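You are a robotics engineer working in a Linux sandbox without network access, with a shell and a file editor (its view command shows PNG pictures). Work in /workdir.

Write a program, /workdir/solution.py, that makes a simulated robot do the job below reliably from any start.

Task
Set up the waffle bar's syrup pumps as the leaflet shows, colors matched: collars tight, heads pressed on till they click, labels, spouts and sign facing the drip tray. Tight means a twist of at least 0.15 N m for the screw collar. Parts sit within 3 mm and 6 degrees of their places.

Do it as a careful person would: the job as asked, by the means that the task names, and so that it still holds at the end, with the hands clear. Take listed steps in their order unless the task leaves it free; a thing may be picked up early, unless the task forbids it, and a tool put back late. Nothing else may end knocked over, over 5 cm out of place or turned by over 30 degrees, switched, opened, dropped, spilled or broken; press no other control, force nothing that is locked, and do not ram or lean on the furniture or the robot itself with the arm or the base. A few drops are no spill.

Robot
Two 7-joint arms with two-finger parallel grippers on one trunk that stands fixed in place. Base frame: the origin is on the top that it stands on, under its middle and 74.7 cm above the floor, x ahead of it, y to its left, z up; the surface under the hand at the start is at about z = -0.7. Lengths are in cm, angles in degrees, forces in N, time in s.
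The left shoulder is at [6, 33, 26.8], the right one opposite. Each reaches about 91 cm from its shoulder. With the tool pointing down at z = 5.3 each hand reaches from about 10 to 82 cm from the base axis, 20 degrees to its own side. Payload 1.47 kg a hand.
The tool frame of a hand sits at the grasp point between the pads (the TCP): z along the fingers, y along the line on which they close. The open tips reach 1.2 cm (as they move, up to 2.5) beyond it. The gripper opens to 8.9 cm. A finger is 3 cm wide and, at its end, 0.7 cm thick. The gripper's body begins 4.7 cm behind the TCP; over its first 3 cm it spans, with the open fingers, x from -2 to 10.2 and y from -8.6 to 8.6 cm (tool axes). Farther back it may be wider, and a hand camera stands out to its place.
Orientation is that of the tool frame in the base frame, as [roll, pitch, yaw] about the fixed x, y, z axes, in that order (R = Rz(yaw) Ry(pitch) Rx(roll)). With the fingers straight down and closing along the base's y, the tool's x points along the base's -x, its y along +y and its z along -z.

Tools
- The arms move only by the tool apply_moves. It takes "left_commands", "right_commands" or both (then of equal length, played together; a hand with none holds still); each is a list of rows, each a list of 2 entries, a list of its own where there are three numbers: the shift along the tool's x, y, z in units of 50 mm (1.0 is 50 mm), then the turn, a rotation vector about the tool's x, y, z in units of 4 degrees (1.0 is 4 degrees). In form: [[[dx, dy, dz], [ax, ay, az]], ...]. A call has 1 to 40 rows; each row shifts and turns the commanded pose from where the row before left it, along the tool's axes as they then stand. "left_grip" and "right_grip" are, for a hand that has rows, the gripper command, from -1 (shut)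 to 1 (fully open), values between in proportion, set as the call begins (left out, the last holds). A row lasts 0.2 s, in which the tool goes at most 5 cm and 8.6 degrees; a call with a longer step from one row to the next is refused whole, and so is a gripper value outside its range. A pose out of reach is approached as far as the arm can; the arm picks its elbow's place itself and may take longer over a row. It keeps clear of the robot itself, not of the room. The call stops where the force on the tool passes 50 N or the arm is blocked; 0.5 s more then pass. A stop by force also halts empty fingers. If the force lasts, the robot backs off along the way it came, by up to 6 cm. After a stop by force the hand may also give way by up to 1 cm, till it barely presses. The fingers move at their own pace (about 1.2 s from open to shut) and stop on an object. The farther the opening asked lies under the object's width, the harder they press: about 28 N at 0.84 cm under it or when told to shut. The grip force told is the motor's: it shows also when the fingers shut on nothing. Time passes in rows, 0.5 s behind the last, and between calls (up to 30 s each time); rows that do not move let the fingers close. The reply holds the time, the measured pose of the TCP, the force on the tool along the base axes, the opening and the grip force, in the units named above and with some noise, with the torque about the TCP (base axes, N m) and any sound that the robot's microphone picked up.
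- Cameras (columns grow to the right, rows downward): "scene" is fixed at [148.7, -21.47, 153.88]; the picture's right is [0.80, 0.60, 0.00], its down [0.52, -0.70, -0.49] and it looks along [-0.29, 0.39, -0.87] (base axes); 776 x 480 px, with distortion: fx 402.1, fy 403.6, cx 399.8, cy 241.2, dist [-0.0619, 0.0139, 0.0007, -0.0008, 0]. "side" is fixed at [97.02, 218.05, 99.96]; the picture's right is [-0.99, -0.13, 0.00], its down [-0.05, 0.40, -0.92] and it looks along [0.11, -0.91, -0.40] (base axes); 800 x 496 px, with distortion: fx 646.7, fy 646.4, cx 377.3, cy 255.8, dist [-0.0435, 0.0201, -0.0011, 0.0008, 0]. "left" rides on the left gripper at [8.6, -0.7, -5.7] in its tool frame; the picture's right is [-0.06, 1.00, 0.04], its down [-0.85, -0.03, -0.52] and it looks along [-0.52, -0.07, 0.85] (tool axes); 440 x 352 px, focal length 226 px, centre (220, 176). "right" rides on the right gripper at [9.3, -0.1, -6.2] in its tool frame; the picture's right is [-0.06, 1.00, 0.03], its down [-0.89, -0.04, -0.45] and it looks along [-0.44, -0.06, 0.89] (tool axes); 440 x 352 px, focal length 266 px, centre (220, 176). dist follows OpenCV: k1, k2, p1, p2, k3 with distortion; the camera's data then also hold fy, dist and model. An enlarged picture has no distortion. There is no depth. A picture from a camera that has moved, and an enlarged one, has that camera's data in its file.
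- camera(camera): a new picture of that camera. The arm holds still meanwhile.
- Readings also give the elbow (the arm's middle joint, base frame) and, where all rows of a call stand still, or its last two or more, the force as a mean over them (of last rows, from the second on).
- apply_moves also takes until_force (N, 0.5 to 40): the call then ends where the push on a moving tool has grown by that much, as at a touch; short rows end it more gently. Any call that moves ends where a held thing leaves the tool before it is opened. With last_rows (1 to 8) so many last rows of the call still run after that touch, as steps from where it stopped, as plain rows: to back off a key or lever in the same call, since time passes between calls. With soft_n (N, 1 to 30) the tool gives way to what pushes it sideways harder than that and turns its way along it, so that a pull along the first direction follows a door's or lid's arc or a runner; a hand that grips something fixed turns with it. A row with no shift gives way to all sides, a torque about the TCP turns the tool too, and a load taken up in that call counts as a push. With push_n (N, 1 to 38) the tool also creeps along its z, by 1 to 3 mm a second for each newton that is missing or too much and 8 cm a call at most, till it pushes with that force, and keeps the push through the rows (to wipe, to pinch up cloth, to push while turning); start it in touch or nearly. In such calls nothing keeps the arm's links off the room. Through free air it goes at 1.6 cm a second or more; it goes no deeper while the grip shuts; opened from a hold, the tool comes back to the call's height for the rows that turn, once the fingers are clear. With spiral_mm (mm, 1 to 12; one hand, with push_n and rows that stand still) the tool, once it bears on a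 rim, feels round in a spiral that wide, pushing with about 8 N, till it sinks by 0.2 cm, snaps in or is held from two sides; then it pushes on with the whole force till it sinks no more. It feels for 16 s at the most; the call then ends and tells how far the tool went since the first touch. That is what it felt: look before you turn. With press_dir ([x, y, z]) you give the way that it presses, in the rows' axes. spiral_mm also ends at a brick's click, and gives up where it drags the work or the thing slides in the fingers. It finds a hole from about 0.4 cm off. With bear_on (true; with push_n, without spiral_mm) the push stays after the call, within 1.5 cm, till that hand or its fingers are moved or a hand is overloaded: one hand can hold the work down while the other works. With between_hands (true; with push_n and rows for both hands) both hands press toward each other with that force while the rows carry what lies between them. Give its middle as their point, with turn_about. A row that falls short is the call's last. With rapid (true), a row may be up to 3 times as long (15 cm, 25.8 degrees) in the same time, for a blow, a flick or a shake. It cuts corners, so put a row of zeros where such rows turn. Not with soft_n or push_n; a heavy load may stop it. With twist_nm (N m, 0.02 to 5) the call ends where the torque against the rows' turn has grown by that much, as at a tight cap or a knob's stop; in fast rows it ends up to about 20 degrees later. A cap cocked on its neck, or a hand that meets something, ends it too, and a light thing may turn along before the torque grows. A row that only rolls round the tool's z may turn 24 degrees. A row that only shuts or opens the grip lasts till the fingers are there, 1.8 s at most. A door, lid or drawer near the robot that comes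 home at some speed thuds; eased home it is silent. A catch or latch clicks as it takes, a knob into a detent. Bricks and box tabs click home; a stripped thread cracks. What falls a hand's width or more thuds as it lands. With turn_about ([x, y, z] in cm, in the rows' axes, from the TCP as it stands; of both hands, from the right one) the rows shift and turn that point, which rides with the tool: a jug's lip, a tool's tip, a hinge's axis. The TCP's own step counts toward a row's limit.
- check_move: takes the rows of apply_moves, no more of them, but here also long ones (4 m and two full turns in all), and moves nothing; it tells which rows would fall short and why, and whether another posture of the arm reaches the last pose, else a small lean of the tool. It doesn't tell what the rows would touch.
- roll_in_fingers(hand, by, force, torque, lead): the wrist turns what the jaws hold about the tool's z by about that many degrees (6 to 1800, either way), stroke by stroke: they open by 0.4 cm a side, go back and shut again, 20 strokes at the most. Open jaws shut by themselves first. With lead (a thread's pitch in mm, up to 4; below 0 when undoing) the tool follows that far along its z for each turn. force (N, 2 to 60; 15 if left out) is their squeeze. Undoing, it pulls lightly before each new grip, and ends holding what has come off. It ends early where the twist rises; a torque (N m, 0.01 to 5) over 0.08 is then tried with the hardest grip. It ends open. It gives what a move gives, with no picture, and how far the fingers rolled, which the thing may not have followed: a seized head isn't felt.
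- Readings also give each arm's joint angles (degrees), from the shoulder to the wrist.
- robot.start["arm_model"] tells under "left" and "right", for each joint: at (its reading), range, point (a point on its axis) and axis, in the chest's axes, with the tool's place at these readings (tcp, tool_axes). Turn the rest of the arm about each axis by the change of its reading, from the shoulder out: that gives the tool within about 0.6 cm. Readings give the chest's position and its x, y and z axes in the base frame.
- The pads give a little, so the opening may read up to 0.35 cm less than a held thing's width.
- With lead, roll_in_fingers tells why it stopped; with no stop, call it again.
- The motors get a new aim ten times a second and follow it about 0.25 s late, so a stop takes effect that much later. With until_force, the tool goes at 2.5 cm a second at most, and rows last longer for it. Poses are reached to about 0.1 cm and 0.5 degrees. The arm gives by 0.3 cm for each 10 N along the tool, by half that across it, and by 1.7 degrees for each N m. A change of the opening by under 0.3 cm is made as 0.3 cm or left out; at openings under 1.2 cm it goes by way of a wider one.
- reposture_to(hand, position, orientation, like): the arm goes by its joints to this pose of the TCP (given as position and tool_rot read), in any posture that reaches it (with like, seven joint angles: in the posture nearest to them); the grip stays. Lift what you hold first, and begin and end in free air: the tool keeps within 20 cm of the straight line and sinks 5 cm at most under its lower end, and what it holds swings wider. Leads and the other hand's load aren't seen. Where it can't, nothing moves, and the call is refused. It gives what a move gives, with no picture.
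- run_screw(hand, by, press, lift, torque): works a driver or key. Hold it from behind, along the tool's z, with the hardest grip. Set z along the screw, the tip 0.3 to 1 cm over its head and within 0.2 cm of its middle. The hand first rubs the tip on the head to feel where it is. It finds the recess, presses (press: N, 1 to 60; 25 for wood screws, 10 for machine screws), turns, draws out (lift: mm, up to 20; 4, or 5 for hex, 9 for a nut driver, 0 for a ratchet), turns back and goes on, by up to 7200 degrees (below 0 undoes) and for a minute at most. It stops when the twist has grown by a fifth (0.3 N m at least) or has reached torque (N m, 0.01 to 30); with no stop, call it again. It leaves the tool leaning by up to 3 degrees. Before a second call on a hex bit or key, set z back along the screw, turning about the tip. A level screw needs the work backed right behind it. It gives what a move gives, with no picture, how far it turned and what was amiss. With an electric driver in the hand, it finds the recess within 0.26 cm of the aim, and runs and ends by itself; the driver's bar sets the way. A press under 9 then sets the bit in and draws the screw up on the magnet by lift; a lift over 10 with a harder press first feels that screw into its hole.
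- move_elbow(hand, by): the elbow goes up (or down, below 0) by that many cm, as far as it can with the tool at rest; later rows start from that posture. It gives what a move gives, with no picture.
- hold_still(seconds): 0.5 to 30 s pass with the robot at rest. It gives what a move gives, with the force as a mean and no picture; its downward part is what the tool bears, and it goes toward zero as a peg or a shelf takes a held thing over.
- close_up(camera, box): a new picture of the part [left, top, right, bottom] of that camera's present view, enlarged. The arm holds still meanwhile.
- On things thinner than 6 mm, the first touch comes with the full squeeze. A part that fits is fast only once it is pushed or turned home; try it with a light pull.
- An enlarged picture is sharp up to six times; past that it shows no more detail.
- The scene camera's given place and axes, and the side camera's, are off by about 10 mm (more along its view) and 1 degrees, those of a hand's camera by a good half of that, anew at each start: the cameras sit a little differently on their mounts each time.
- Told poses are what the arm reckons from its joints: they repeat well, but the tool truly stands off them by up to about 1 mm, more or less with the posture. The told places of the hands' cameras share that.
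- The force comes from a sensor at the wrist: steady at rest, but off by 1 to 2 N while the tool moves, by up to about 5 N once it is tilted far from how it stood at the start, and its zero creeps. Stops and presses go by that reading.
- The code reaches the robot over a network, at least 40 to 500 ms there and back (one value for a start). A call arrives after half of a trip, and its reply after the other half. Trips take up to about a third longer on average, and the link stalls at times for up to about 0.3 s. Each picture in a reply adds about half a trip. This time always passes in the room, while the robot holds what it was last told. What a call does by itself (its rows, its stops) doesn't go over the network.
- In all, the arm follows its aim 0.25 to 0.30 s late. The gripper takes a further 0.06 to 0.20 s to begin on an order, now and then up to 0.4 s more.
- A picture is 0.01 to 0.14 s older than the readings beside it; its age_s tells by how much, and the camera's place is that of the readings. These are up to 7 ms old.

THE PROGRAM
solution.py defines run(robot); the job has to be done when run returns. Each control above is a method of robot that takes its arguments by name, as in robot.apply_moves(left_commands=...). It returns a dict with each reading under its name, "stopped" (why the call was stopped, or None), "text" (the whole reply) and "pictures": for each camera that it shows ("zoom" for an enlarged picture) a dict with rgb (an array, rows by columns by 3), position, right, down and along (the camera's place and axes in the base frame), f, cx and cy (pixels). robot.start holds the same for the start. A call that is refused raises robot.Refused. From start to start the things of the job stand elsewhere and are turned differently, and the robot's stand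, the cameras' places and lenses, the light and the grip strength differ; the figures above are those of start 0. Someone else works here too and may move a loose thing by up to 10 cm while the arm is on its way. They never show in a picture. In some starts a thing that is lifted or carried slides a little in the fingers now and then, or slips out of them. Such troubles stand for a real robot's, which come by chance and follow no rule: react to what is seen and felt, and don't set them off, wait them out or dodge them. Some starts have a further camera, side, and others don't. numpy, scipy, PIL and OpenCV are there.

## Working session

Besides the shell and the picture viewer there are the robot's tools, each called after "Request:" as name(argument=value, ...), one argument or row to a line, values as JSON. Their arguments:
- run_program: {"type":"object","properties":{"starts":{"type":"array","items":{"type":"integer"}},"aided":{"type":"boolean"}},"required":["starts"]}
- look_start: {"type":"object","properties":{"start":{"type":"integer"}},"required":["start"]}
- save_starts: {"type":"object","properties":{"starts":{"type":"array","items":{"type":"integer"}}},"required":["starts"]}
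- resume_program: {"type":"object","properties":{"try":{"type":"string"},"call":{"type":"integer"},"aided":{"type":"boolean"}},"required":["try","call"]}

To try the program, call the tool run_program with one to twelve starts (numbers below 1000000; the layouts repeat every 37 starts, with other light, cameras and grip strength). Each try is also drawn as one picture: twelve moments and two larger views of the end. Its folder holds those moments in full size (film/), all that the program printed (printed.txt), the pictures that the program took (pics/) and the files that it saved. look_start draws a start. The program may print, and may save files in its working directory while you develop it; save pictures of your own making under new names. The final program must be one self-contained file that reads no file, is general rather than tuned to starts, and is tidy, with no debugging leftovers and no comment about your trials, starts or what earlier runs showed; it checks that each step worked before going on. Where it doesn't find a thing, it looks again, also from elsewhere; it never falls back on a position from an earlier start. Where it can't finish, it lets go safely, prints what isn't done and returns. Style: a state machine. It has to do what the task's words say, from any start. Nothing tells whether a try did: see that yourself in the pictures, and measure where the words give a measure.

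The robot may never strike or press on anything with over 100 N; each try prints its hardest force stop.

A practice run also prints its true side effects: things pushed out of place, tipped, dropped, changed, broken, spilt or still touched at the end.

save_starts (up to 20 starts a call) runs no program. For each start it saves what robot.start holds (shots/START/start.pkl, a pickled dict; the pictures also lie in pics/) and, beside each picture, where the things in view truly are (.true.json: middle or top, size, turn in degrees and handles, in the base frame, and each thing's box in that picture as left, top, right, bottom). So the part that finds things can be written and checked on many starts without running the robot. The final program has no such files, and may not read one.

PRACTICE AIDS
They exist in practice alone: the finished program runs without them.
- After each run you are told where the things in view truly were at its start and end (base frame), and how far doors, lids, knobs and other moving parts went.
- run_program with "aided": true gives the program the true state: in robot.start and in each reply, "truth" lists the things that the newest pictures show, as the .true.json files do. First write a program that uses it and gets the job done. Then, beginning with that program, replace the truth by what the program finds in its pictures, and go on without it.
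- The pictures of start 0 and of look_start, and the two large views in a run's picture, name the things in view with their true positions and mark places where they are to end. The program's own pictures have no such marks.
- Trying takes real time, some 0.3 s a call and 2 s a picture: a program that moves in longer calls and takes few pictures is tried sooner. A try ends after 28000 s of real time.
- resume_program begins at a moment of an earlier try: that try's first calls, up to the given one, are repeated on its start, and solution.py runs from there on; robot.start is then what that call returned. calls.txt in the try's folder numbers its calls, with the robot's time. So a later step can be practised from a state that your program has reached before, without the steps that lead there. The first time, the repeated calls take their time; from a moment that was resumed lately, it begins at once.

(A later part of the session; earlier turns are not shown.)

Request:
run_program(
  starts=[111,112,113,115,116,117,118,120],
  aided=true,
)

```text
start 111: the program ran to its end; ended at 392 s after 203 calls; force stops 0; side effects: none; picture: runs/022_start111/film.png
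truly, at the start (base frame, cm): maple syrup crock middle [33.7, -31.9, 3.8], turned -36.0 degrees; blueberry syrup crock middle [58.5, -36.6, 3.8], turned -59.0 degrees; strawberry syrup crock middle [52.7, -19.5, 4.6], turned 95.0 degrees; pump barrel middle [32.1, 38.9, 0.9], turned 45.0 degrees; pump barrel middle [34.2, 32.3, 1.1], turned 25.0 degrees; pump barrel middle [44.7, 40.8, 1.1], turned 18.0 degrees; long drip tray middle [63.6, -17.1, 1.0], turned 95.0 degrees; drip grate middle [61.2, 11.8, 0.8], turned 95.0 degrees; waffle bar sign middle [43.8, -27.2, 5.5], turned -85.0 degrees; screw collar middle [68.4, 14.1, 0.9], turned 134.0 degrees; screw collar middle [42.4, 33.3, 0.9], turned 91.0 degrees; screw collar middle [49.1, 47.8, 0.9], turned 50.0 degrees; orange pump head middle [56.1, 39.6, 1.3], turned -94.0 degrees; blue pump head middle [42.7, 47.3, 1.3], turned 109.0 degrees; red pump head middle [64.6, 41.5, 1.3], turned 103.0 degrees; syrup bar leaflet middle [20.1, 0.0, 12.5], turned 100.0 degrees
truly, at the end (base frame, cm): maple syrup crock middle [33.7, -31.9, 3.8], turned -36.0 degrees; blueberry syrup crock middle [58.5, -36.6, 3.8], turned -59.0 degrees; strawberry syrup crock middle [52.7, -19.5, 4.6], turned 95.0 degrees; pump barrel middle [32.1, 38.9, 0.9], turned 45.0 degrees; pump barrel middle [34.2, 32.3, 1.1], turned 25.0 degrees; pump barrel middle [44.7, 40.8, 1.1], turned 18.0 degrees; long drip tray middle [60.1, -17.5, 1.0], turned 95.0 degrees; drip grate middle [61.2, 11.8, 0.8], turned 95.0 degrees; waffle bar sign middle [43.8, -27.2, 5.5], turned -85.0 degrees; screw collar middle [68.4, 14.1, 0.9], turned 134.0 degrees; screw collar middle [42.4, 33.3, 0.9], turned 91.0 degrees; screw collar middle [49.1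, 47.8, 0.9], turned 50.0 degrees; orange pump head middle [56.1, 39.6, 1.3], turned -94.0 degrees; blue pump head middle [42.7, 47.3, 1.3], turned 109.0 degrees; red pump head middle [64.6, 41.5, 1.3], turned 103.0 degrees
tray: the part is not where it was
tray: the part is not where it was
tray: the part is not where it was
tray: the part is not where it was
tray: the part is not where it was
tray: the part is not where it was
tray: the part is not where it was
tray: the part is not where it was
Not done: tray, grate, orange pump's crock, blue pump's crock, red pump's crock, orange pump's barrel, blue pump's barrel, red pump's barrel, orange pump's collar, blue pump's collar, red pump's collar, orange pump's head, blue pump's head, red pump's head, sign.
mem 263 calls 203 pics 76 real 593s cpu 100s

start 112: the program ran to its end; ended at 397 s after 193 calls; force stops 0; side effects: none; picture: runs/022_start112/film.png
truly, at the start (base frame, cm): maple syrup crock middle [25.5, -30.8, 3.6], turned -7.0 degrees; blueberry syrup crock middle [60.3, -49.7, 3.6], turned 115.0 degrees; strawberry syrup crock middle [30.9, -44.5, 4.1], turned -162.0 degrees; pump barrel middle [36.8, 30.3, 0.7], turned 21.0 degrees; pump barrel middle [44.2, 27.6, 5.0], turned -23.0 degrees; pump barrel middle [41.4, 40.2, 0.2], turned 97.0 degrees; long drip tray middle [57.1, -30.3, 0.8], turned 84.0 degrees; drip grate middle [60.1, -1.4, 0.6], turned 84.0 degrees; waffle bar sign middle [35.8, -36.5, 5.3], turned -96.0 degrees; screw collar middle [50.3, 20.5, 0.7], turned 58.0 degrees; screw collar middle [58.6, 28.9, 0.7], turned 89.0 degrees; screw collar middle [54.6, 40.2, -0.1], turned -178.0 degrees; orange pump head middle [62.1, 21.7, 1.1], turned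 2.0 degrees; blue pump head middle [66.6, 40.5, 0.3], turned -88.0 degrees; red pump head middle [64.9, -4.2, 1.1], turned -17.0 degrees; syrup bar leaflet middle [18.1, 2.6, 12.3], turned 88.0 degrees
truly, at the end (base frame, cm): maple syrup crock middle [25.5, -30.8, 3.6], turned -7.0 degrees; blueberry syrup crock middle [60.3, -49.7, 3.6], turned 115.0 degrees; strawberry syrup crock middle [30.9, -44.5, 4.1], turned -162.0 degrees; pump barrel middle [36.8, 30.3, 0.7], turned 21.0 degrees; pump barrel middle [44.2, 27.6, 5.0], turned -23.0 degrees; pump barrel middle [41.4, 40.2, 0.2], turned 97.0 degrees; long drip tray middle [55.7, -30.2, 0.8], turned 83.0 degrees; drip grate middle [60.1, -1.4, 0.6], turned 84.0 degrees; waffle bar sign middle [35.8, -36.5, 5.3], turned -96.0 degrees; screw collar middle [50.3, 20.5, 0.7], turned 58.0 degrees; screw collar middle [58.6, 28.9, 0.7], turned 89.0 degrees; screw collar middle [54.6, 40.2, -0.1], turned -178.0 degrees; orange pump head middle [62.1, 21.7, 1.1], turned 2.0 degrees; blue pump head middle [66.6, 40.5, 0.3], turned -88.0 degrees; red pump head middle [64.9, -4.2, 1.1], turned -17.0 degrees
tray: the part is not where it was
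tray: the part is not where it was
tray: the part is not where it was
tray: the part is not where it was
tray: the part is not where it was
Not done: tray, grate, orange pump's crock, blue pump's crock, red pump's crock, orange pump's barrel, blue pump's barrel, red pump's barrel, orange pump's collar, blue pump's collar, red pump's collar, orange pump's head, blue pump's head, red pump's head, sign.
mem 250 calls 193 pics 57 real 581s cpu 88s

start 113: the program ran to its end; ended at 548 s after 271 calls; force stops 0; side effects: none; picture: runs/022_start113/film.png
truly, at the start (base frame, cm): maple syrup crock middle [35.9, -11.2, 4.9], turned 106.0 degrees; blueberry syrup crock middle [29.1, -27.7, 4.1], turned 21.0 degrees; strawberry syrup crock middle [46.6, -33.5, 4.1], turned -90.0 degrees; pump barrel middle [68.4, 38.6, 0.9], turned -89.0 degrees; pump barrel middle [40.8, 44.7, 1.5], turned 165.0 degrees; pump barrel middle [43.8, 56.9, 0.7], turned 54.0 degrees; long drip tray middle [60.7, -14.9, 1.3], turned 92.0 degrees; drip grate middle [59.7, 14.1, 1.1], turned 92.0 degrees; waffle bar sign middle [40.4, -24.0, 5.8], turned 92.0 degrees; screw collar middle [65.3, 30.7, 1.2], turned -117.0 degrees; screw collar middle [43.5, 37.5, 1.2], turned -149.0 degrees; screw collar middle [35.4, 36.3, 1.2], turned 132.0 degrees; orange pump head middle [57.8, 42.3, 1.6], turned -113.0 degrees; blue pump head middle [34.2, 52.2, 1.6], turned -147.0 degrees; red pump head middle [57.8, 33.7, 1.6], turned 67.0 degrees; syrup bar leaflet middle [19.6, 4.7, 12.9], turned 91.0 degrees
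truly, at the end (base frame, cm): maple syrup crock middle [35.9, -11.2, 4.9], turned 106.0 degrees; blueberry syrup crock middle [29.1, -27.7, 4.1], turned 21.0 degrees; strawberry syrup crock middle [46.6, -33.5, 4.1], turned -90.0 degrees; pump barrel middle [68.4, 38.6, 0.9], turned -89.0 degrees; pump barrel middle [40.8, 44.7, 1.5], turned 165.0 degrees; pump barrel middle [43.8, 56.9, 0.7], turned 54.0 degrees; long drip tray middle [59.2, -14.8, 1.3], turned 92.0 degrees; drip grate middle [59.7, 14.1, 1.1], turned 92.0 degrees; waffle bar sign middle [40.4, -24.0, 5.8], turned 92.0 degrees; screw collar middle [65.3, 30.7, 1.2], turned -117.0 degrees; screw collar middle [43.5, 37.5, 1.2], turned -149.0 degrees; screw collar middle [35.4, 36.3, 1.2], turned 132.0 degrees; orange pump head middle [57.8, 42.3, 1.6], turned -113.0 degrees; blue pump head middle [34.2, 52.2, 1.6], turned -147.0 degrees; red pump head middle [57.8, 33.7, 1.6], turned 67.0 degrees; folded orange t-shirt middle [31.4, 54.5, -13.9]
Not done: tray, grate, orange pump's crock, blue pump's crock, red pump's crock, orange pump's barrel, blue pump's barrel, red pump's barrel, orange pump's collar, blue pump's collar, red pump's collar, orange pump's head, blue pump's head, red pump's head, sign.
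mem 251 calls 271 pics 71 real 754s cpu 101s

start 115: the program ran to its end; ended at 706 s after 353 calls; force stops 0; side effects: none; picture: runs/022_start115/film.png
truly, at the start (base frame, cm): maple syrup crock middle [30.3, -36.2, 4.3], turned -106.0 degrees; blueberry syrup crock middle [28.8, -23.6, 3.9], turned -105.0 degrees; strawberry syrup crock middle [39.0, -17.7, 4.7], turned -82.0 degrees; pump barrel middle [32.7, 27.0, 0.5], turned 78.0 degrees; pump barrel middle [60.6, 35.6, 1.3], turned -97.0 degrees; pump barrel middle [66.2, 31.9, 1.3], turned -27.0 degrees; long drip tray middle [60.4, -24.4, 1.1], turned 84.0 degrees; drip grate middle [63.4, 4.4, 0.9], turned 84.0 degrees; waffle bar sign middle [39.1, -30.7, 5.6], turned -96.0 degrees; screw collar middle [71.3, 20.1, 1.0], turned -157.0 degrees; screw collar middle [42.6, 41.7, 1.0], turned -128.0 degrees; screw collar middle [58.7, 48.0, 0.2], turned -150.0 degrees; orange pump head middle [60.0, 22.9, 1.4], turned -93.0 degrees; blue pump head middle [53.3, 37.8, 1.4], turned -30.0 degrees; red pump head middle [73.1, 27.7, 1.4], turned 21.0 degrees; syrup caddy middle [47.1, 3.9, 2.1], turned 84.0 degrees
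truly, at the end (base frame, cm): maple syrup crock middle [30.3, -36.2, 4.3], turned -106.0 degrees; blueberry syrup crock middle [28.8, -23.6, 3.9], turned -105.0 degrees; strawberry syrup crock middle [39.0, -17.7, 4.7], turned -82.0 degrees; pump barrel middle [32.7, 27.0, 0.5], turned 78.0 degrees; pump barrel middle [60.6, 35.6, 1.3], turned -97.0 degrees; pump barrel middle [66.2, 31.9, 1.3], turned -27.0 degrees; long drip tray middle [56.9, 4.2, 1.9], turned -96.0 degrees; drip grate middle [63.4, 4.4, 0.9], turned 84.0 degrees; waffle bar sign middle [39.1, -30.7, 5.6], turned -96.0 degrees; screw collar middle [71.3, 20.1, 1.0], turned -157.0 degrees; screw collar middle [42.6, 41.7, 1.0], turned -128.0 degrees; screw collar middle [58.7, 48.0, 0.2], turned -150.0 degrees; orange pump head middle [60.0, 22.9, 1.4], turned -93.0 degrees; blue pump head middle [53.3, 37.8, 1.4], turned -30.0 degrees; red pump head middle [73.1, 27.7, 1.4], turned 21.0 degrees
tray: the part does not sit right
tray: there is no way to grasp the part
Not done: tray, grate, orange pump's crock, blue pump's crock, red pump's crock, orange pump's barrel, blue pump's barrel, red pump's barrel, orange pump's collar, blue pump's collar, red pump's collar, orange pump's head, blue pump's head, red pump's head, sign.
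mem 263 calls 353 pics 116 real 899s cpu 113s

start 116: the program ran to its end; ended at 632 s after 259 calls; force stops 0; side effects: none; picture: runs/022_start116/film.png
truly, at the start (base frame, cm): maple syrup crock middle [38.9, -21.0, 4.4], turned -9.0 degrees; blueberry syrup crock middle [43.6, -45.6, 3.6], turned 101.0 degrees; strawberry syrup crock middle [32.7, -33.6, 4.0], turned -173.0 degrees; pump barrel middle [34.7, 29.6, 0.4], turned -170.0 degrees; pump barrel middle [38.6, 42.6, 0.4], turned 150.0 degrees; pump barrel middle [62.6, 37.3, 1.0], turned -51.0 degrees; long drip tray middle [61.5, -26.6, 0.8], turned 89.0 degrees; drip grate middle [62.1, 2.4, 0.6], turned 89.0 degrees; waffle bar sign middle [40.8, -34.6, 5.3], turned -91.0 degrees; screw collar middle [68.4, 0.9, 0.7], turned -87.0 degrees; screw collar middle [47.0, 23.8, 0.7], turned 117.0 degrees; screw collar middle [56.9, 45.3, -0.1], turned 147.0 degrees; orange pump head middle [56.7, 37.5, 1.1], turned -35.0 degrees; blue pump head middle [46.8, 44.3, 0.3], turned -68.0 degrees; red pump head middle [61.3, 22.6, 1.1], turned 90.0 degrees; syrup caddy middle [45.9, 0.5, 1.8], turned 89.0 degrees
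truly, at the end (base frame, cm): maple syrup crock middle [38.9, -21.0, 4.4], turned -9.0 degrees; blueberry syrup crock middle [43.6, -45.6, 3.6], turned 101.0 degrees; strawberry syrup crock middle [32.7, -33.6, 4.0], turned -173.0 degrees; pump barrel middle [34.7, 29.6, 0.4], turned -170.0 degrees; pump barrel middle [38.6, 42.6, 0.4], turned 150.0 degrees; pump barrel middle [62.6, 37.3, 1.0], turned -51.0 degrees; long drip tray middle [60.1, -26.3, 0.8], turned 91.0 degrees; drip grate middle [62.1, 2.4, 0.6], turned 89.0 degrees; waffle bar sign middle [40.8, -34.6, 5.3], turned -91.0 degrees; screw collar middle [68.4, 0.9, 0.7], turned -87.0 degrees; screw collar middle [47.0, 23.8, 0.7], turned 117.0 degrees; screw collar middle [56.9, 45.3, -0.1], turned 147.0 degrees; orange pump head middle [56.7, 37.5, 1.1], turned -35.0 degrees; blue pump head middle [46.8, 44.3, 0.3], turned -68.0 degrees; red pump head middle [61.3, 22.6, 1.1], turned 90.0 degrees
Not done: tray, grate, orange pump's crock, blue pump's crock, red pump's crock, orange pump's barrel, blue pump's barrel, red pump's barrel, orange pump's collar, blue pump's collar, red pump's collar, orange pump's head, blue pump's head, red pump's head, sign.
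mem 250 calls 259 pics 65 real 788s cpu 95s

start 117: the program ran to its end; ended at 672 s after 349 calls; force stops 0; side effects: none; picture: runs/022_start117/film.png
truly, at the start (base frame, cm): maple syrup crock middle [28.0, -33.4, 3.9], turned -19.0 degrees; blueberry syrup crock middle [44.4, -46.6, 3.9], turned -95.0 degrees; strawberry syrup crock middle [35.9, -45.6, 4.3], turned 33.0 degrees; pump barrel middle [37.2, 33.0, 0.4], turned 147.0 degrees; pump barrel middle [60.7, 38.0, 1.0], turned 36.0 degrees; pump barrel middle [68.6, 27.5, 1.2], turned 16.0 degrees; long drip tray middle [60.3, -29.7, 1.1], turned 85.0 degrees; drip grate middle [62.7, -0.8, 0.9], turned 85.0 degrees; waffle bar sign middle [39.2, -36.5, 5.6], turned -95.0 degrees; screw collar middle [70.9, 19.1, 1.0], turned 27.0 degrees; screw collar middle [50.0, 22.9, 1.0], turned 133.0 degrees; screw collar middle [54.2, 36.2, 1.0], turned 116.0 degrees; orange pump head middle [49.6, 43.5, 0.6], turned -93.0 degrees; blue pump head middle [69.2, 8.7, 1.4], turned -164.0 degrees; red pump head middle [60.3, 25.7, 1.4], turned 32.0 degrees; syrup bar leaflet middle [25.1, 3.6, 12.6], turned 86.0 degrees
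truly, at the end (base frame, cm): maple syrup crock middle [28.0, -33.4, 3.9], turned -19.0 degrees; blueberry syrup crock middle [44.4, -46.6, 3.9], turned -95.0 degrees; strawberry syrup crock middle [35.9, -45.6, 4.3], turned 33.0 degrees; pump barrel middle [37.2, 33.0, 0.4], turned 147.0 degrees; pump barrel middle [60.7, 38.0, 1.0], turned 36.0 degrees; pump barrel middle [68.6, 27.5, 1.2], turned 16.0 degrees; long drip tray middle [55.5, -35.3, 1.1], turned 84.0 degrees; drip grate middle [62.7, -0.8, 0.9], turned 85.0 degrees; waffle bar sign middle [39.2, -36.5, 5.6], turned -95.0 degrees; screw collar middle [70.9, 19.1, 1.0], turned 27.0 degrees; screw collar middle [50.0, 22.9, 1.0], turned 133.0 degrees; screw collar middle [54.2, 36.2, 1.0], turned 116.0 degrees; orange pump head middle [49.6, 43.5, 0.6], turned -93.0 degrees; blue pump head middle [69.2, 8.7, 1.4], turned -164.0 degrees; red pump head middle [60.3, 25.7, 1.4], turned 32.0 degrees
tray: the part is not where it was
tray: the part is not where it was
Not done: tray, grate, orange pump's crock, blue pump's crock, red pump's crock, orange pump's barrel, blue pump's barrel, red pump's barrel, orange pump's collar, blue pump's collar, red pump's collar, orange pump's head, blue pump's head, red pump's head, sign.
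mem 263 calls 349 pics 116 real 859s cpu 127s

start 118: the program ran to its end; ended at 319 s after 145 calls; force stops 0; side effects: none; picture: runs/022_start118/film.png
truly, at the start (base frame, cm): maple syrup crock middle [35.1, -19.1, 4.9], turned -24.0 degrees; blueberry syrup crock middle [32.4, -35.9, 4.1], turned -7.0 degrees; strawberry syrup crock middle [48.6, -20.0, 4.9], turned 88.0 degrees; pump barrel middle [26.7, 33.2, 0.7], turned -155.0 degrees; pump barrel middle [38.3, 49.3, 1.1], turned 129.0 degrees; pump barrel middle [57.2, 51.1, 0.6], turned -70.0 degrees; long drip tray middle [59.7, -18.8, 1.3], turned 88.0 degrees; drip grate middle [60.5, 10.2, 1.1], turned 88.0 degrees; waffle bar sign middle [38.9, -26.7, 5.8], turned -92.0 degrees; screw collar middle [64.9, 42.6, 1.2], turned -107.0 degrees; screw collar middle [61.4, 50.1, 0.4], turned -67.0 degrees; screw collar middle [48.4, 50.4, 0.8], turned 158.0 degrees; orange pump head middle [52.6, 35.9, 1.6], turned 123.0 degrees; blue pump head middle [66.4, 4.0, 1.6], turned -9.0 degrees; red pump head middle [50.6, 42.9, 1.6], turned 119.0 degrees; syrup bar leaflet middle [19.5, -2.3, 12.8], turned 91.0 degrees
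truly, at the end (base frame, cm): maple syrup crock middle [35.1, -19.1, 4.9], turned -24.0 degrees; blueberry syrup crock middle [32.4, -35.9, 4.1], turned -7.0 degrees; strawberry syrup crock middle [48.6, -20.0, 4.9], turned 88.0 degrees; pump barrel middle [26.7, 33.2, 0.7], turned -155.0 degrees; pump barrel middle [38.3, 49.3, 1.1], turned 129.0 degrees; pump barrel middle [57.2, 51.1, 0.6], turned -70.0 degrees; long drip tray middle [59.7, -18.8, 1.3], turned 88.0 degrees; drip grate middle [60.5, 10.2, 1.1], turned 88.0 degrees; waffle bar sign middle [38.9, -26.7, 5.8], turned -92.0 degrees; screw collar middle [64.9, 42.6, 1.2], turned -107.0 degrees; screw collar middle [61.4, 50.1, 0.4], turned -67.0 degrees; screw collar middle [48.4, 50.4, 0.8], turned 158.0 degrees; orange pump head middle [52.6, 35.9, 1.6], turned 123.0 degrees; blue pump head middle [66.4, 4.0, 1.6], turned -9.0 degrees; red pump head middle [50.6, 42.9, 1.6], turned 119.0 degrees; folded orange t-shirt middle [36.9, 53.4, -14.0]
tray: the part is not where it was
tray: the part is not where it was
tray: the part is not where it was
tray: the part is not where it was
tray: the part is not where it was
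tray: the part is not where it was
tray: the part is not where it was
tray: the part is not where it was
tray: the part is not where it was
Not done: tray, grate, orange pump's crock, blue pump's crock, red pump's crock, orange pump's barrel, blue pump's barrel, red pump's barrel, orange pump's collar, blue pump's collar, red pump's collar, orange pump's head, blue pump's head, red pump's head, sign.
mem 251 calls 145 pics 53 real 499s cpu 87s

start 120: the program ran to its end; ended at 527 s after 247 calls; force stops 0; side effects: none; picture: runs/022_start120/film.png
truly, at the start (base frame, cm): maple syrup crock middle [66.1, -20.9, 4.6], turned -168.0 degrees; blueberry syrup crock middle [25.4, -35.9, 3.8], turned 24.0 degrees; strawberry syrup crock middle [46.5, -29.8, 4.6], turned 84.0 degrees; pump barrel middle [42.0, 19.9, 5.2], turned -32.0 degrees; pump barrel middle [61.7, 40.4, 0.4], turned 12.0 degrees; pump barrel middle [55.6, 37.4, 1.1], turned -79.0 degrees; long drip tray middle [57.6, -29.4, 1.0], turned 84.0 degrees; drip grate middle [60.6, -0.6, 0.8], turned 84.0 degrees; waffle bar sign middle [36.4, -35.8, 5.5], turned -96.0 degrees; screw collar middle [52.8, 19.7, 0.9], turned -24.0 degrees; screw collar middle [38.0, 26.8, 0.9], turned 114.0 degrees; screw collar middle [50.5, 27.1, 0.9], turned -43.0 degrees; orange pump head middle [41.8, 44.0, 0.6], turned 95.0 degrees; blue pump head middle [63.0, 30.0, 1.4], turned 20.0 degrees; red pump head middle [66.8, 15.6, 1.4], turned 176.0 degrees; syrup bar leaflet middle [20.9, 1.1, 12.6], turned 84.0 degrees
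truly, at the end (base frame, cm): maple syrup crock middle [66.1, -20.9, 4.6], turned -168.0 degrees; blueberry syrup crock middle [25.4, -35.9, 3.8], turned 24.0 degrees; strawberry syrup crock middle [46.5, -29.8, 4.6], turned 84.0 degrees; pump barrel middle [42.0, 19.9, 5.2], turned -32.0 degrees; pump barrel middle [61.7, 40.4, 0.4], turned 12.0 degrees; pump barrel middle [55.6, 37.4, 1.1], turned -79.0 degrees; long drip tray middle [56.9, -32.0, 1.0], turned 81.0 degrees; drip grate middle [60.6, -0.6, 0.8], turned 84.0 degrees; waffle bar sign middle [36.4, -35.8, 5.5], turned -96.0 degrees; screw collar middle [52.8, 19.7, 0.9], turned -24.0 degrees; screw collar middle [38.0, 26.8, 0.9], turned 114.0 degrees; screw collar middle [50.5, 27.1, 0.9], turned -43.0 degrees; orange pump head middle [41.8, 44.0, 0.6], turned 95.0 degrees; blue pump head middle [63.0, 30.0, 1.4], turned 20.0 degrees; red pump head middle [66.8, 15.6, 1.4], turned 176.0 degrees
tray: the part is not where it was
Not done: tray, grate, orange pump's crock, blue pump's crock, red pump's crock, orange pump's barrel, blue pump's barrel, red pump's barrel, orange pump's collar, blue pump's collar, red pump's collar, orange pump's head, blue pump's head, red pump's head, sign.
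mem 247 calls 247 pics 66 real 712s cpu 95s
```

```bash
cd /workdir; tail -n 12 tmp/mon.txt | head -6; sed -n '/== locate/,$p' runs/022_start113/trace.txt | head -48 | cut -c1-220; grep -E "search tray|fit pick|refine tray" runs/022_start118/trace.txt | head -8| cut -c1-200;  grep -E "search tray|fit pick|refine tray" runs/022_start111/trace.txt | head -8| cut -c1-200
```

```text
08:19:11
Mem:            3984         717        3237          13         253        3267
 08:19:11 up  1:12,  0 users,  load average: 0.29, 1.44, 1.90
08:19:41
Mem:            3984         544        3398          13         265        3440
 08:19:41 up  1:13,  0 users,  load average: 0.18, 1.30, 1.84
  54 == locate [tray] left 317s
  55    .l repos 0  [36.0, 58.03, 30.04] [180.0, 0.2, 89.9] F [0.0, 0.0, 0.2] w 8.89 
  56    .r repos 0  [59.23, -5.92, 15.39] [175.3, 15.2, 96.8] F [0.5, -0.8, -0.5] w 8.89 
  57    .pic right
  58    .r repos 0  [53.38, -20.64, 15.36] [175.2, 14.8, -143.3] F [0.0, -0.5, -0.4] w 8.89 
  59    .pic right
  60    .r repos 0  [67.33, -21.06, 15.39] [175.4, 15.1, -43.4] F [0.1, -0.6, 0.2] w 8.89 
  61    .pic right
  61  search tray  [0.41, 0.26, 0.22, 0.16] [ 60.61 -14.91   0.56] z[0.   0.01 1.  ] yaw91.5 ERR[-0.08 -0.    0.16] tilt 0.4/0 yaw 92.0 1.5s
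  61  refine tray [ 60.63 -14.9    0.4 ] z[-0.  0.  1.] yaw91.8 ERR[-0.07 -0.    0.  ] tilt 0.0/0 yaw 92.0
  61  misfit [26.    0.7   0.18]
  61 == plan [tray] right 331s
  61  plan_pick right 3.6 [ 58.07 -14.98   3.53] z[ 0. -0. -1.] yaw91.8 2.49 0.9s
  61 == pick [tray] right 332s
  62    .r apply 1 {'right_grip': 0.12} [67.33, -21.08, 15.42] [175.3, 14.9, -43.5] F [0.1, -0.2, -0.2] w 5.0 
  63    .r repos 0  [58.04, -15.05, 14.12] [179.9, 0.2, 91.9] F [0.3, -0.4, -0.2] w 5.0 
  64    .r apply 14 {'until_force': 10} [58.05, -15.02, 7.5] [-180.0, 0.2, 91.8] F [-0.1, 0.0, -0.2] w 5.0 
  65    .pic right
  65    fit pick 1 share 0.60 [ 0.11 -0.31  0.01] 0.5
  65  refine tray [ 60.65 -14.91   0.4 ] z[-0.  0.  1.] yaw91.8 ERR[-0.05 -0.01  0.  ] tilt 0.0/0 yaw 92.0
  66    .r apply 1 {'right_grip': -0.44} [58.06, -15.02, 7.54] [-180.0, 0.2, 91.8] F [0.0, 0.0, -0.2] w 2.48 
  67    .r apply 1  [58.06, -15.02, 7.54] [-180.0, 0.2, 91.8] F [-0.1, 0.0, -0.3] w 2.48 
  68    .r apply 14 {'until_force': 5} [58.09, -15.04, 3.38] [-180.0, 0.2, 91.8] F [0.1, -0.2, 0.3] w 2.48 
  69    .r apply 1 {'right_grip': -1.0} [58.11, -15.03, 3.49] [-180.0, 0.2, 91.8] F [-0.3, -0.1, 0.4] w 0.28 
  70    .r apply 8 {'until_force': 20} [58.1, -15.02, 6.98] [-180.0, 0.2, 91.8] F [0.1, -0.1, -1.0] w 0.28 
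  70 == carry_over [tray] right 350s
  71    .pic right
  71  hold SLID 0.31 (0.78, 0.26) vs grasp [ 0.04  0.   -0.25] [-0.   0.2  0.2] ERR[-0.05 -0.01  0.21] tilt 0.1/0 yaw 92.0
  71 == hand_over [tray] right 351s
  71 == put_down [tray] right 351s
  72    .r apply 4  [58.1, -15.0, 14.74] [-179.9, 0.2, 91.8] F [0.3, -0.2, -0.9] w 0.28 
  73    .r repos 0  [56.61, -15.03, 14.8] [-180.0, 0.2, 91.8] F [0.2, -0.2, -0.6] w 0.28 
  74    .r apply 21 {'until_force': 10} [56.6, -15.03, 4.26] [-179.9, 0.3, 91.8] F [-0.2, -0.1, -0.9] w 0.28 
  75    !r apply 9 {'until_force': 4} [56.69, -15.1, 3.52] [-180.0, 0.2, 91.8] F [0.2, -0.5, 0.5] w 0.28 {'stopped': 'TOUCH'}
  76    .r apply 1 {'right_grip': -0.67} [56.69, -15.1, 3.51] [-180.0, 0.2, 91.8] F [0.0, -0.2, 0.4] w 1.47 
  77    .r apply 5  [56.6, -15.1, 8.5] [-180.0, 0.2, 91.8] F [0.2, 0.1, -0.1] w 1.47 
  77 == choose [tray] right 367s
  77 == locate [tray] right 367s
  78    .r apply 3  [56.64, -15.11, 14.29] [179.9, 0.2, 91.8] F [0.2, 0.0, 0.0] w 1.47 
  79    .r apply 1 {'right_grip': 1.0} [56.66, -15.1, 14.3] [179.9, 0.2, 91.8] F [0.1, -0.2, -0.1] w 8.86 
  80    .r repos 0  [57.86, -6.1, 15.68] [175.2, 14.9, 96.7] F [0.2, -0.1, 0.2] w 8.86 
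  81    .pic right
  82    .r repos 0  [51.98, -20.75, 15.71] [175.2, 14.9, -143.3] F [0.2, -0.1, 0.0] w 8.86 
  83    .pic right
  84    .r repos 0  [65.99, -21.14, 15.74] [175.3, 15.0, -43.3] F [-0.1, 0.1, 0.2] w 8.86 
  85    .pic right
  85  search tray  [0.42, 0.3, 0.22, 0.22] [ 59.21 -14.93   0.57] z[-0.    0.01  1.  ] yaw-88.5 ERR[-0.09  0.07  0.17] tilt 0.4/0 yaw 92.0 1.7s
  85  refine tray [ 59.22 -14.94   0.4 ] z[-0.  0.  1.] yaw-88.3 ERR[-0.08  0.06  0.  ] tilt 0.0/0 yaw 92.0
  34  search tray  [0.45, 0.3, 0.28, 0.25] [ 59.73 -18.74   0.32] z[0.01 0.   1.  ] yaw88.4 ERR[ 0.04  0.06 -0.08] tilt 0.6/0 yaw 88.0 4.5s
  43  search tray  [0.42, 0.29, 0.26, 0.21] [ 59.67 -18.75   0.6 ] z[0.01 0.   1.  ] yaw88.4 ERR[-0.03  0.05  0.2 ] tilt 0.4/0 yaw 88.0 1.5s
  43  refine tray [ 59.68 -18.75   0.41] z[0. 0. 1.] yaw88.4 ERR[-0.02  0.05  0.01] tilt 0.0/0 yaw 88.0
  47    fit pick 1 share 0.64 [-0.07 -0.48  0.01] 0.5
  55  search tray  [0.43, 0.3, 0.25, 0.24] [ 59.66 -18.75   0.6 ] z[0. 0. 1.] yaw-91.6 ERR[-0.03  0.05  0.2 ] tilt 0.2/0 yaw 88.0 1.4s
  55  refine tray [ 59.67 -18.75   0.41] z[0. 0. 1.] yaw-91.6 ERR[-0.03  0.05  0.01] tilt 0.0/0 yaw 88.0
  59    fit pick 1 share 0.63 [-0.06 -0.48  0.01] 0.5
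  67  search tray  [0.43, 0.27, 0.23, 0.22] [ 59.67 -18.74   0.61] z[0. 0. 1.] yaw-91.6 ERR[-0.03  0.07  0.21] tilt 0.3/0 yaw 88.0 1.5s
  34  search tray  [0.43, 0.29, 0.28, 0.27] [ 63.5  -17.1    0.05] z[0.02 0.01 1.  ] yaw94.4 ERR[-0.08  0.01 -0.05] tilt 1.0/0 yaw 95.0 4.7s
  89  search tray  [0.38, 0.3, 0.3, 0.26] [ 63.6  -17.11   0.1 ] z[0.01 0.   1.  ] yaw94.5 ERR[ 0. -0.  0.] tilt 0.3/0 yaw 95.0 1.8s
  89  refine tray [ 63.46 -17.1    0.11] z[0. 0. 1.] yaw94.5 ERR[-0.14 -0.    0.01] tilt 0.0/0 yaw 95.0
  93    fit pick 1 share 0.69 [ 0.08 -0.39  0.03] 0.4
  93  refine tray [ 63.49 -17.1    0.11] z[0. 0. 1.] yaw94.5 ERR[-0.11 -0.    0.01] tilt 0.0/0 yaw 95.0
 113  search tray  [0.45, 0.27, 0.22, 0.22] [ 60.03 -17.49   0.29] z[ 0. -0.  1.] yaw94.7 ERR[-0.06  0.01  0.19] tilt 0.3/0 yaw 95.0 1.4s
 113  refine tray [ 60.04 -17.49   0.11] z[ 0. -0.  1.] yaw94.6 ERR[-0.06  0.01  0.01] tilt 0.0/0 yaw 95.0
 117    fit pick 1 share 0.72 [ 0.04 -0.48  0.02] 0.3
```

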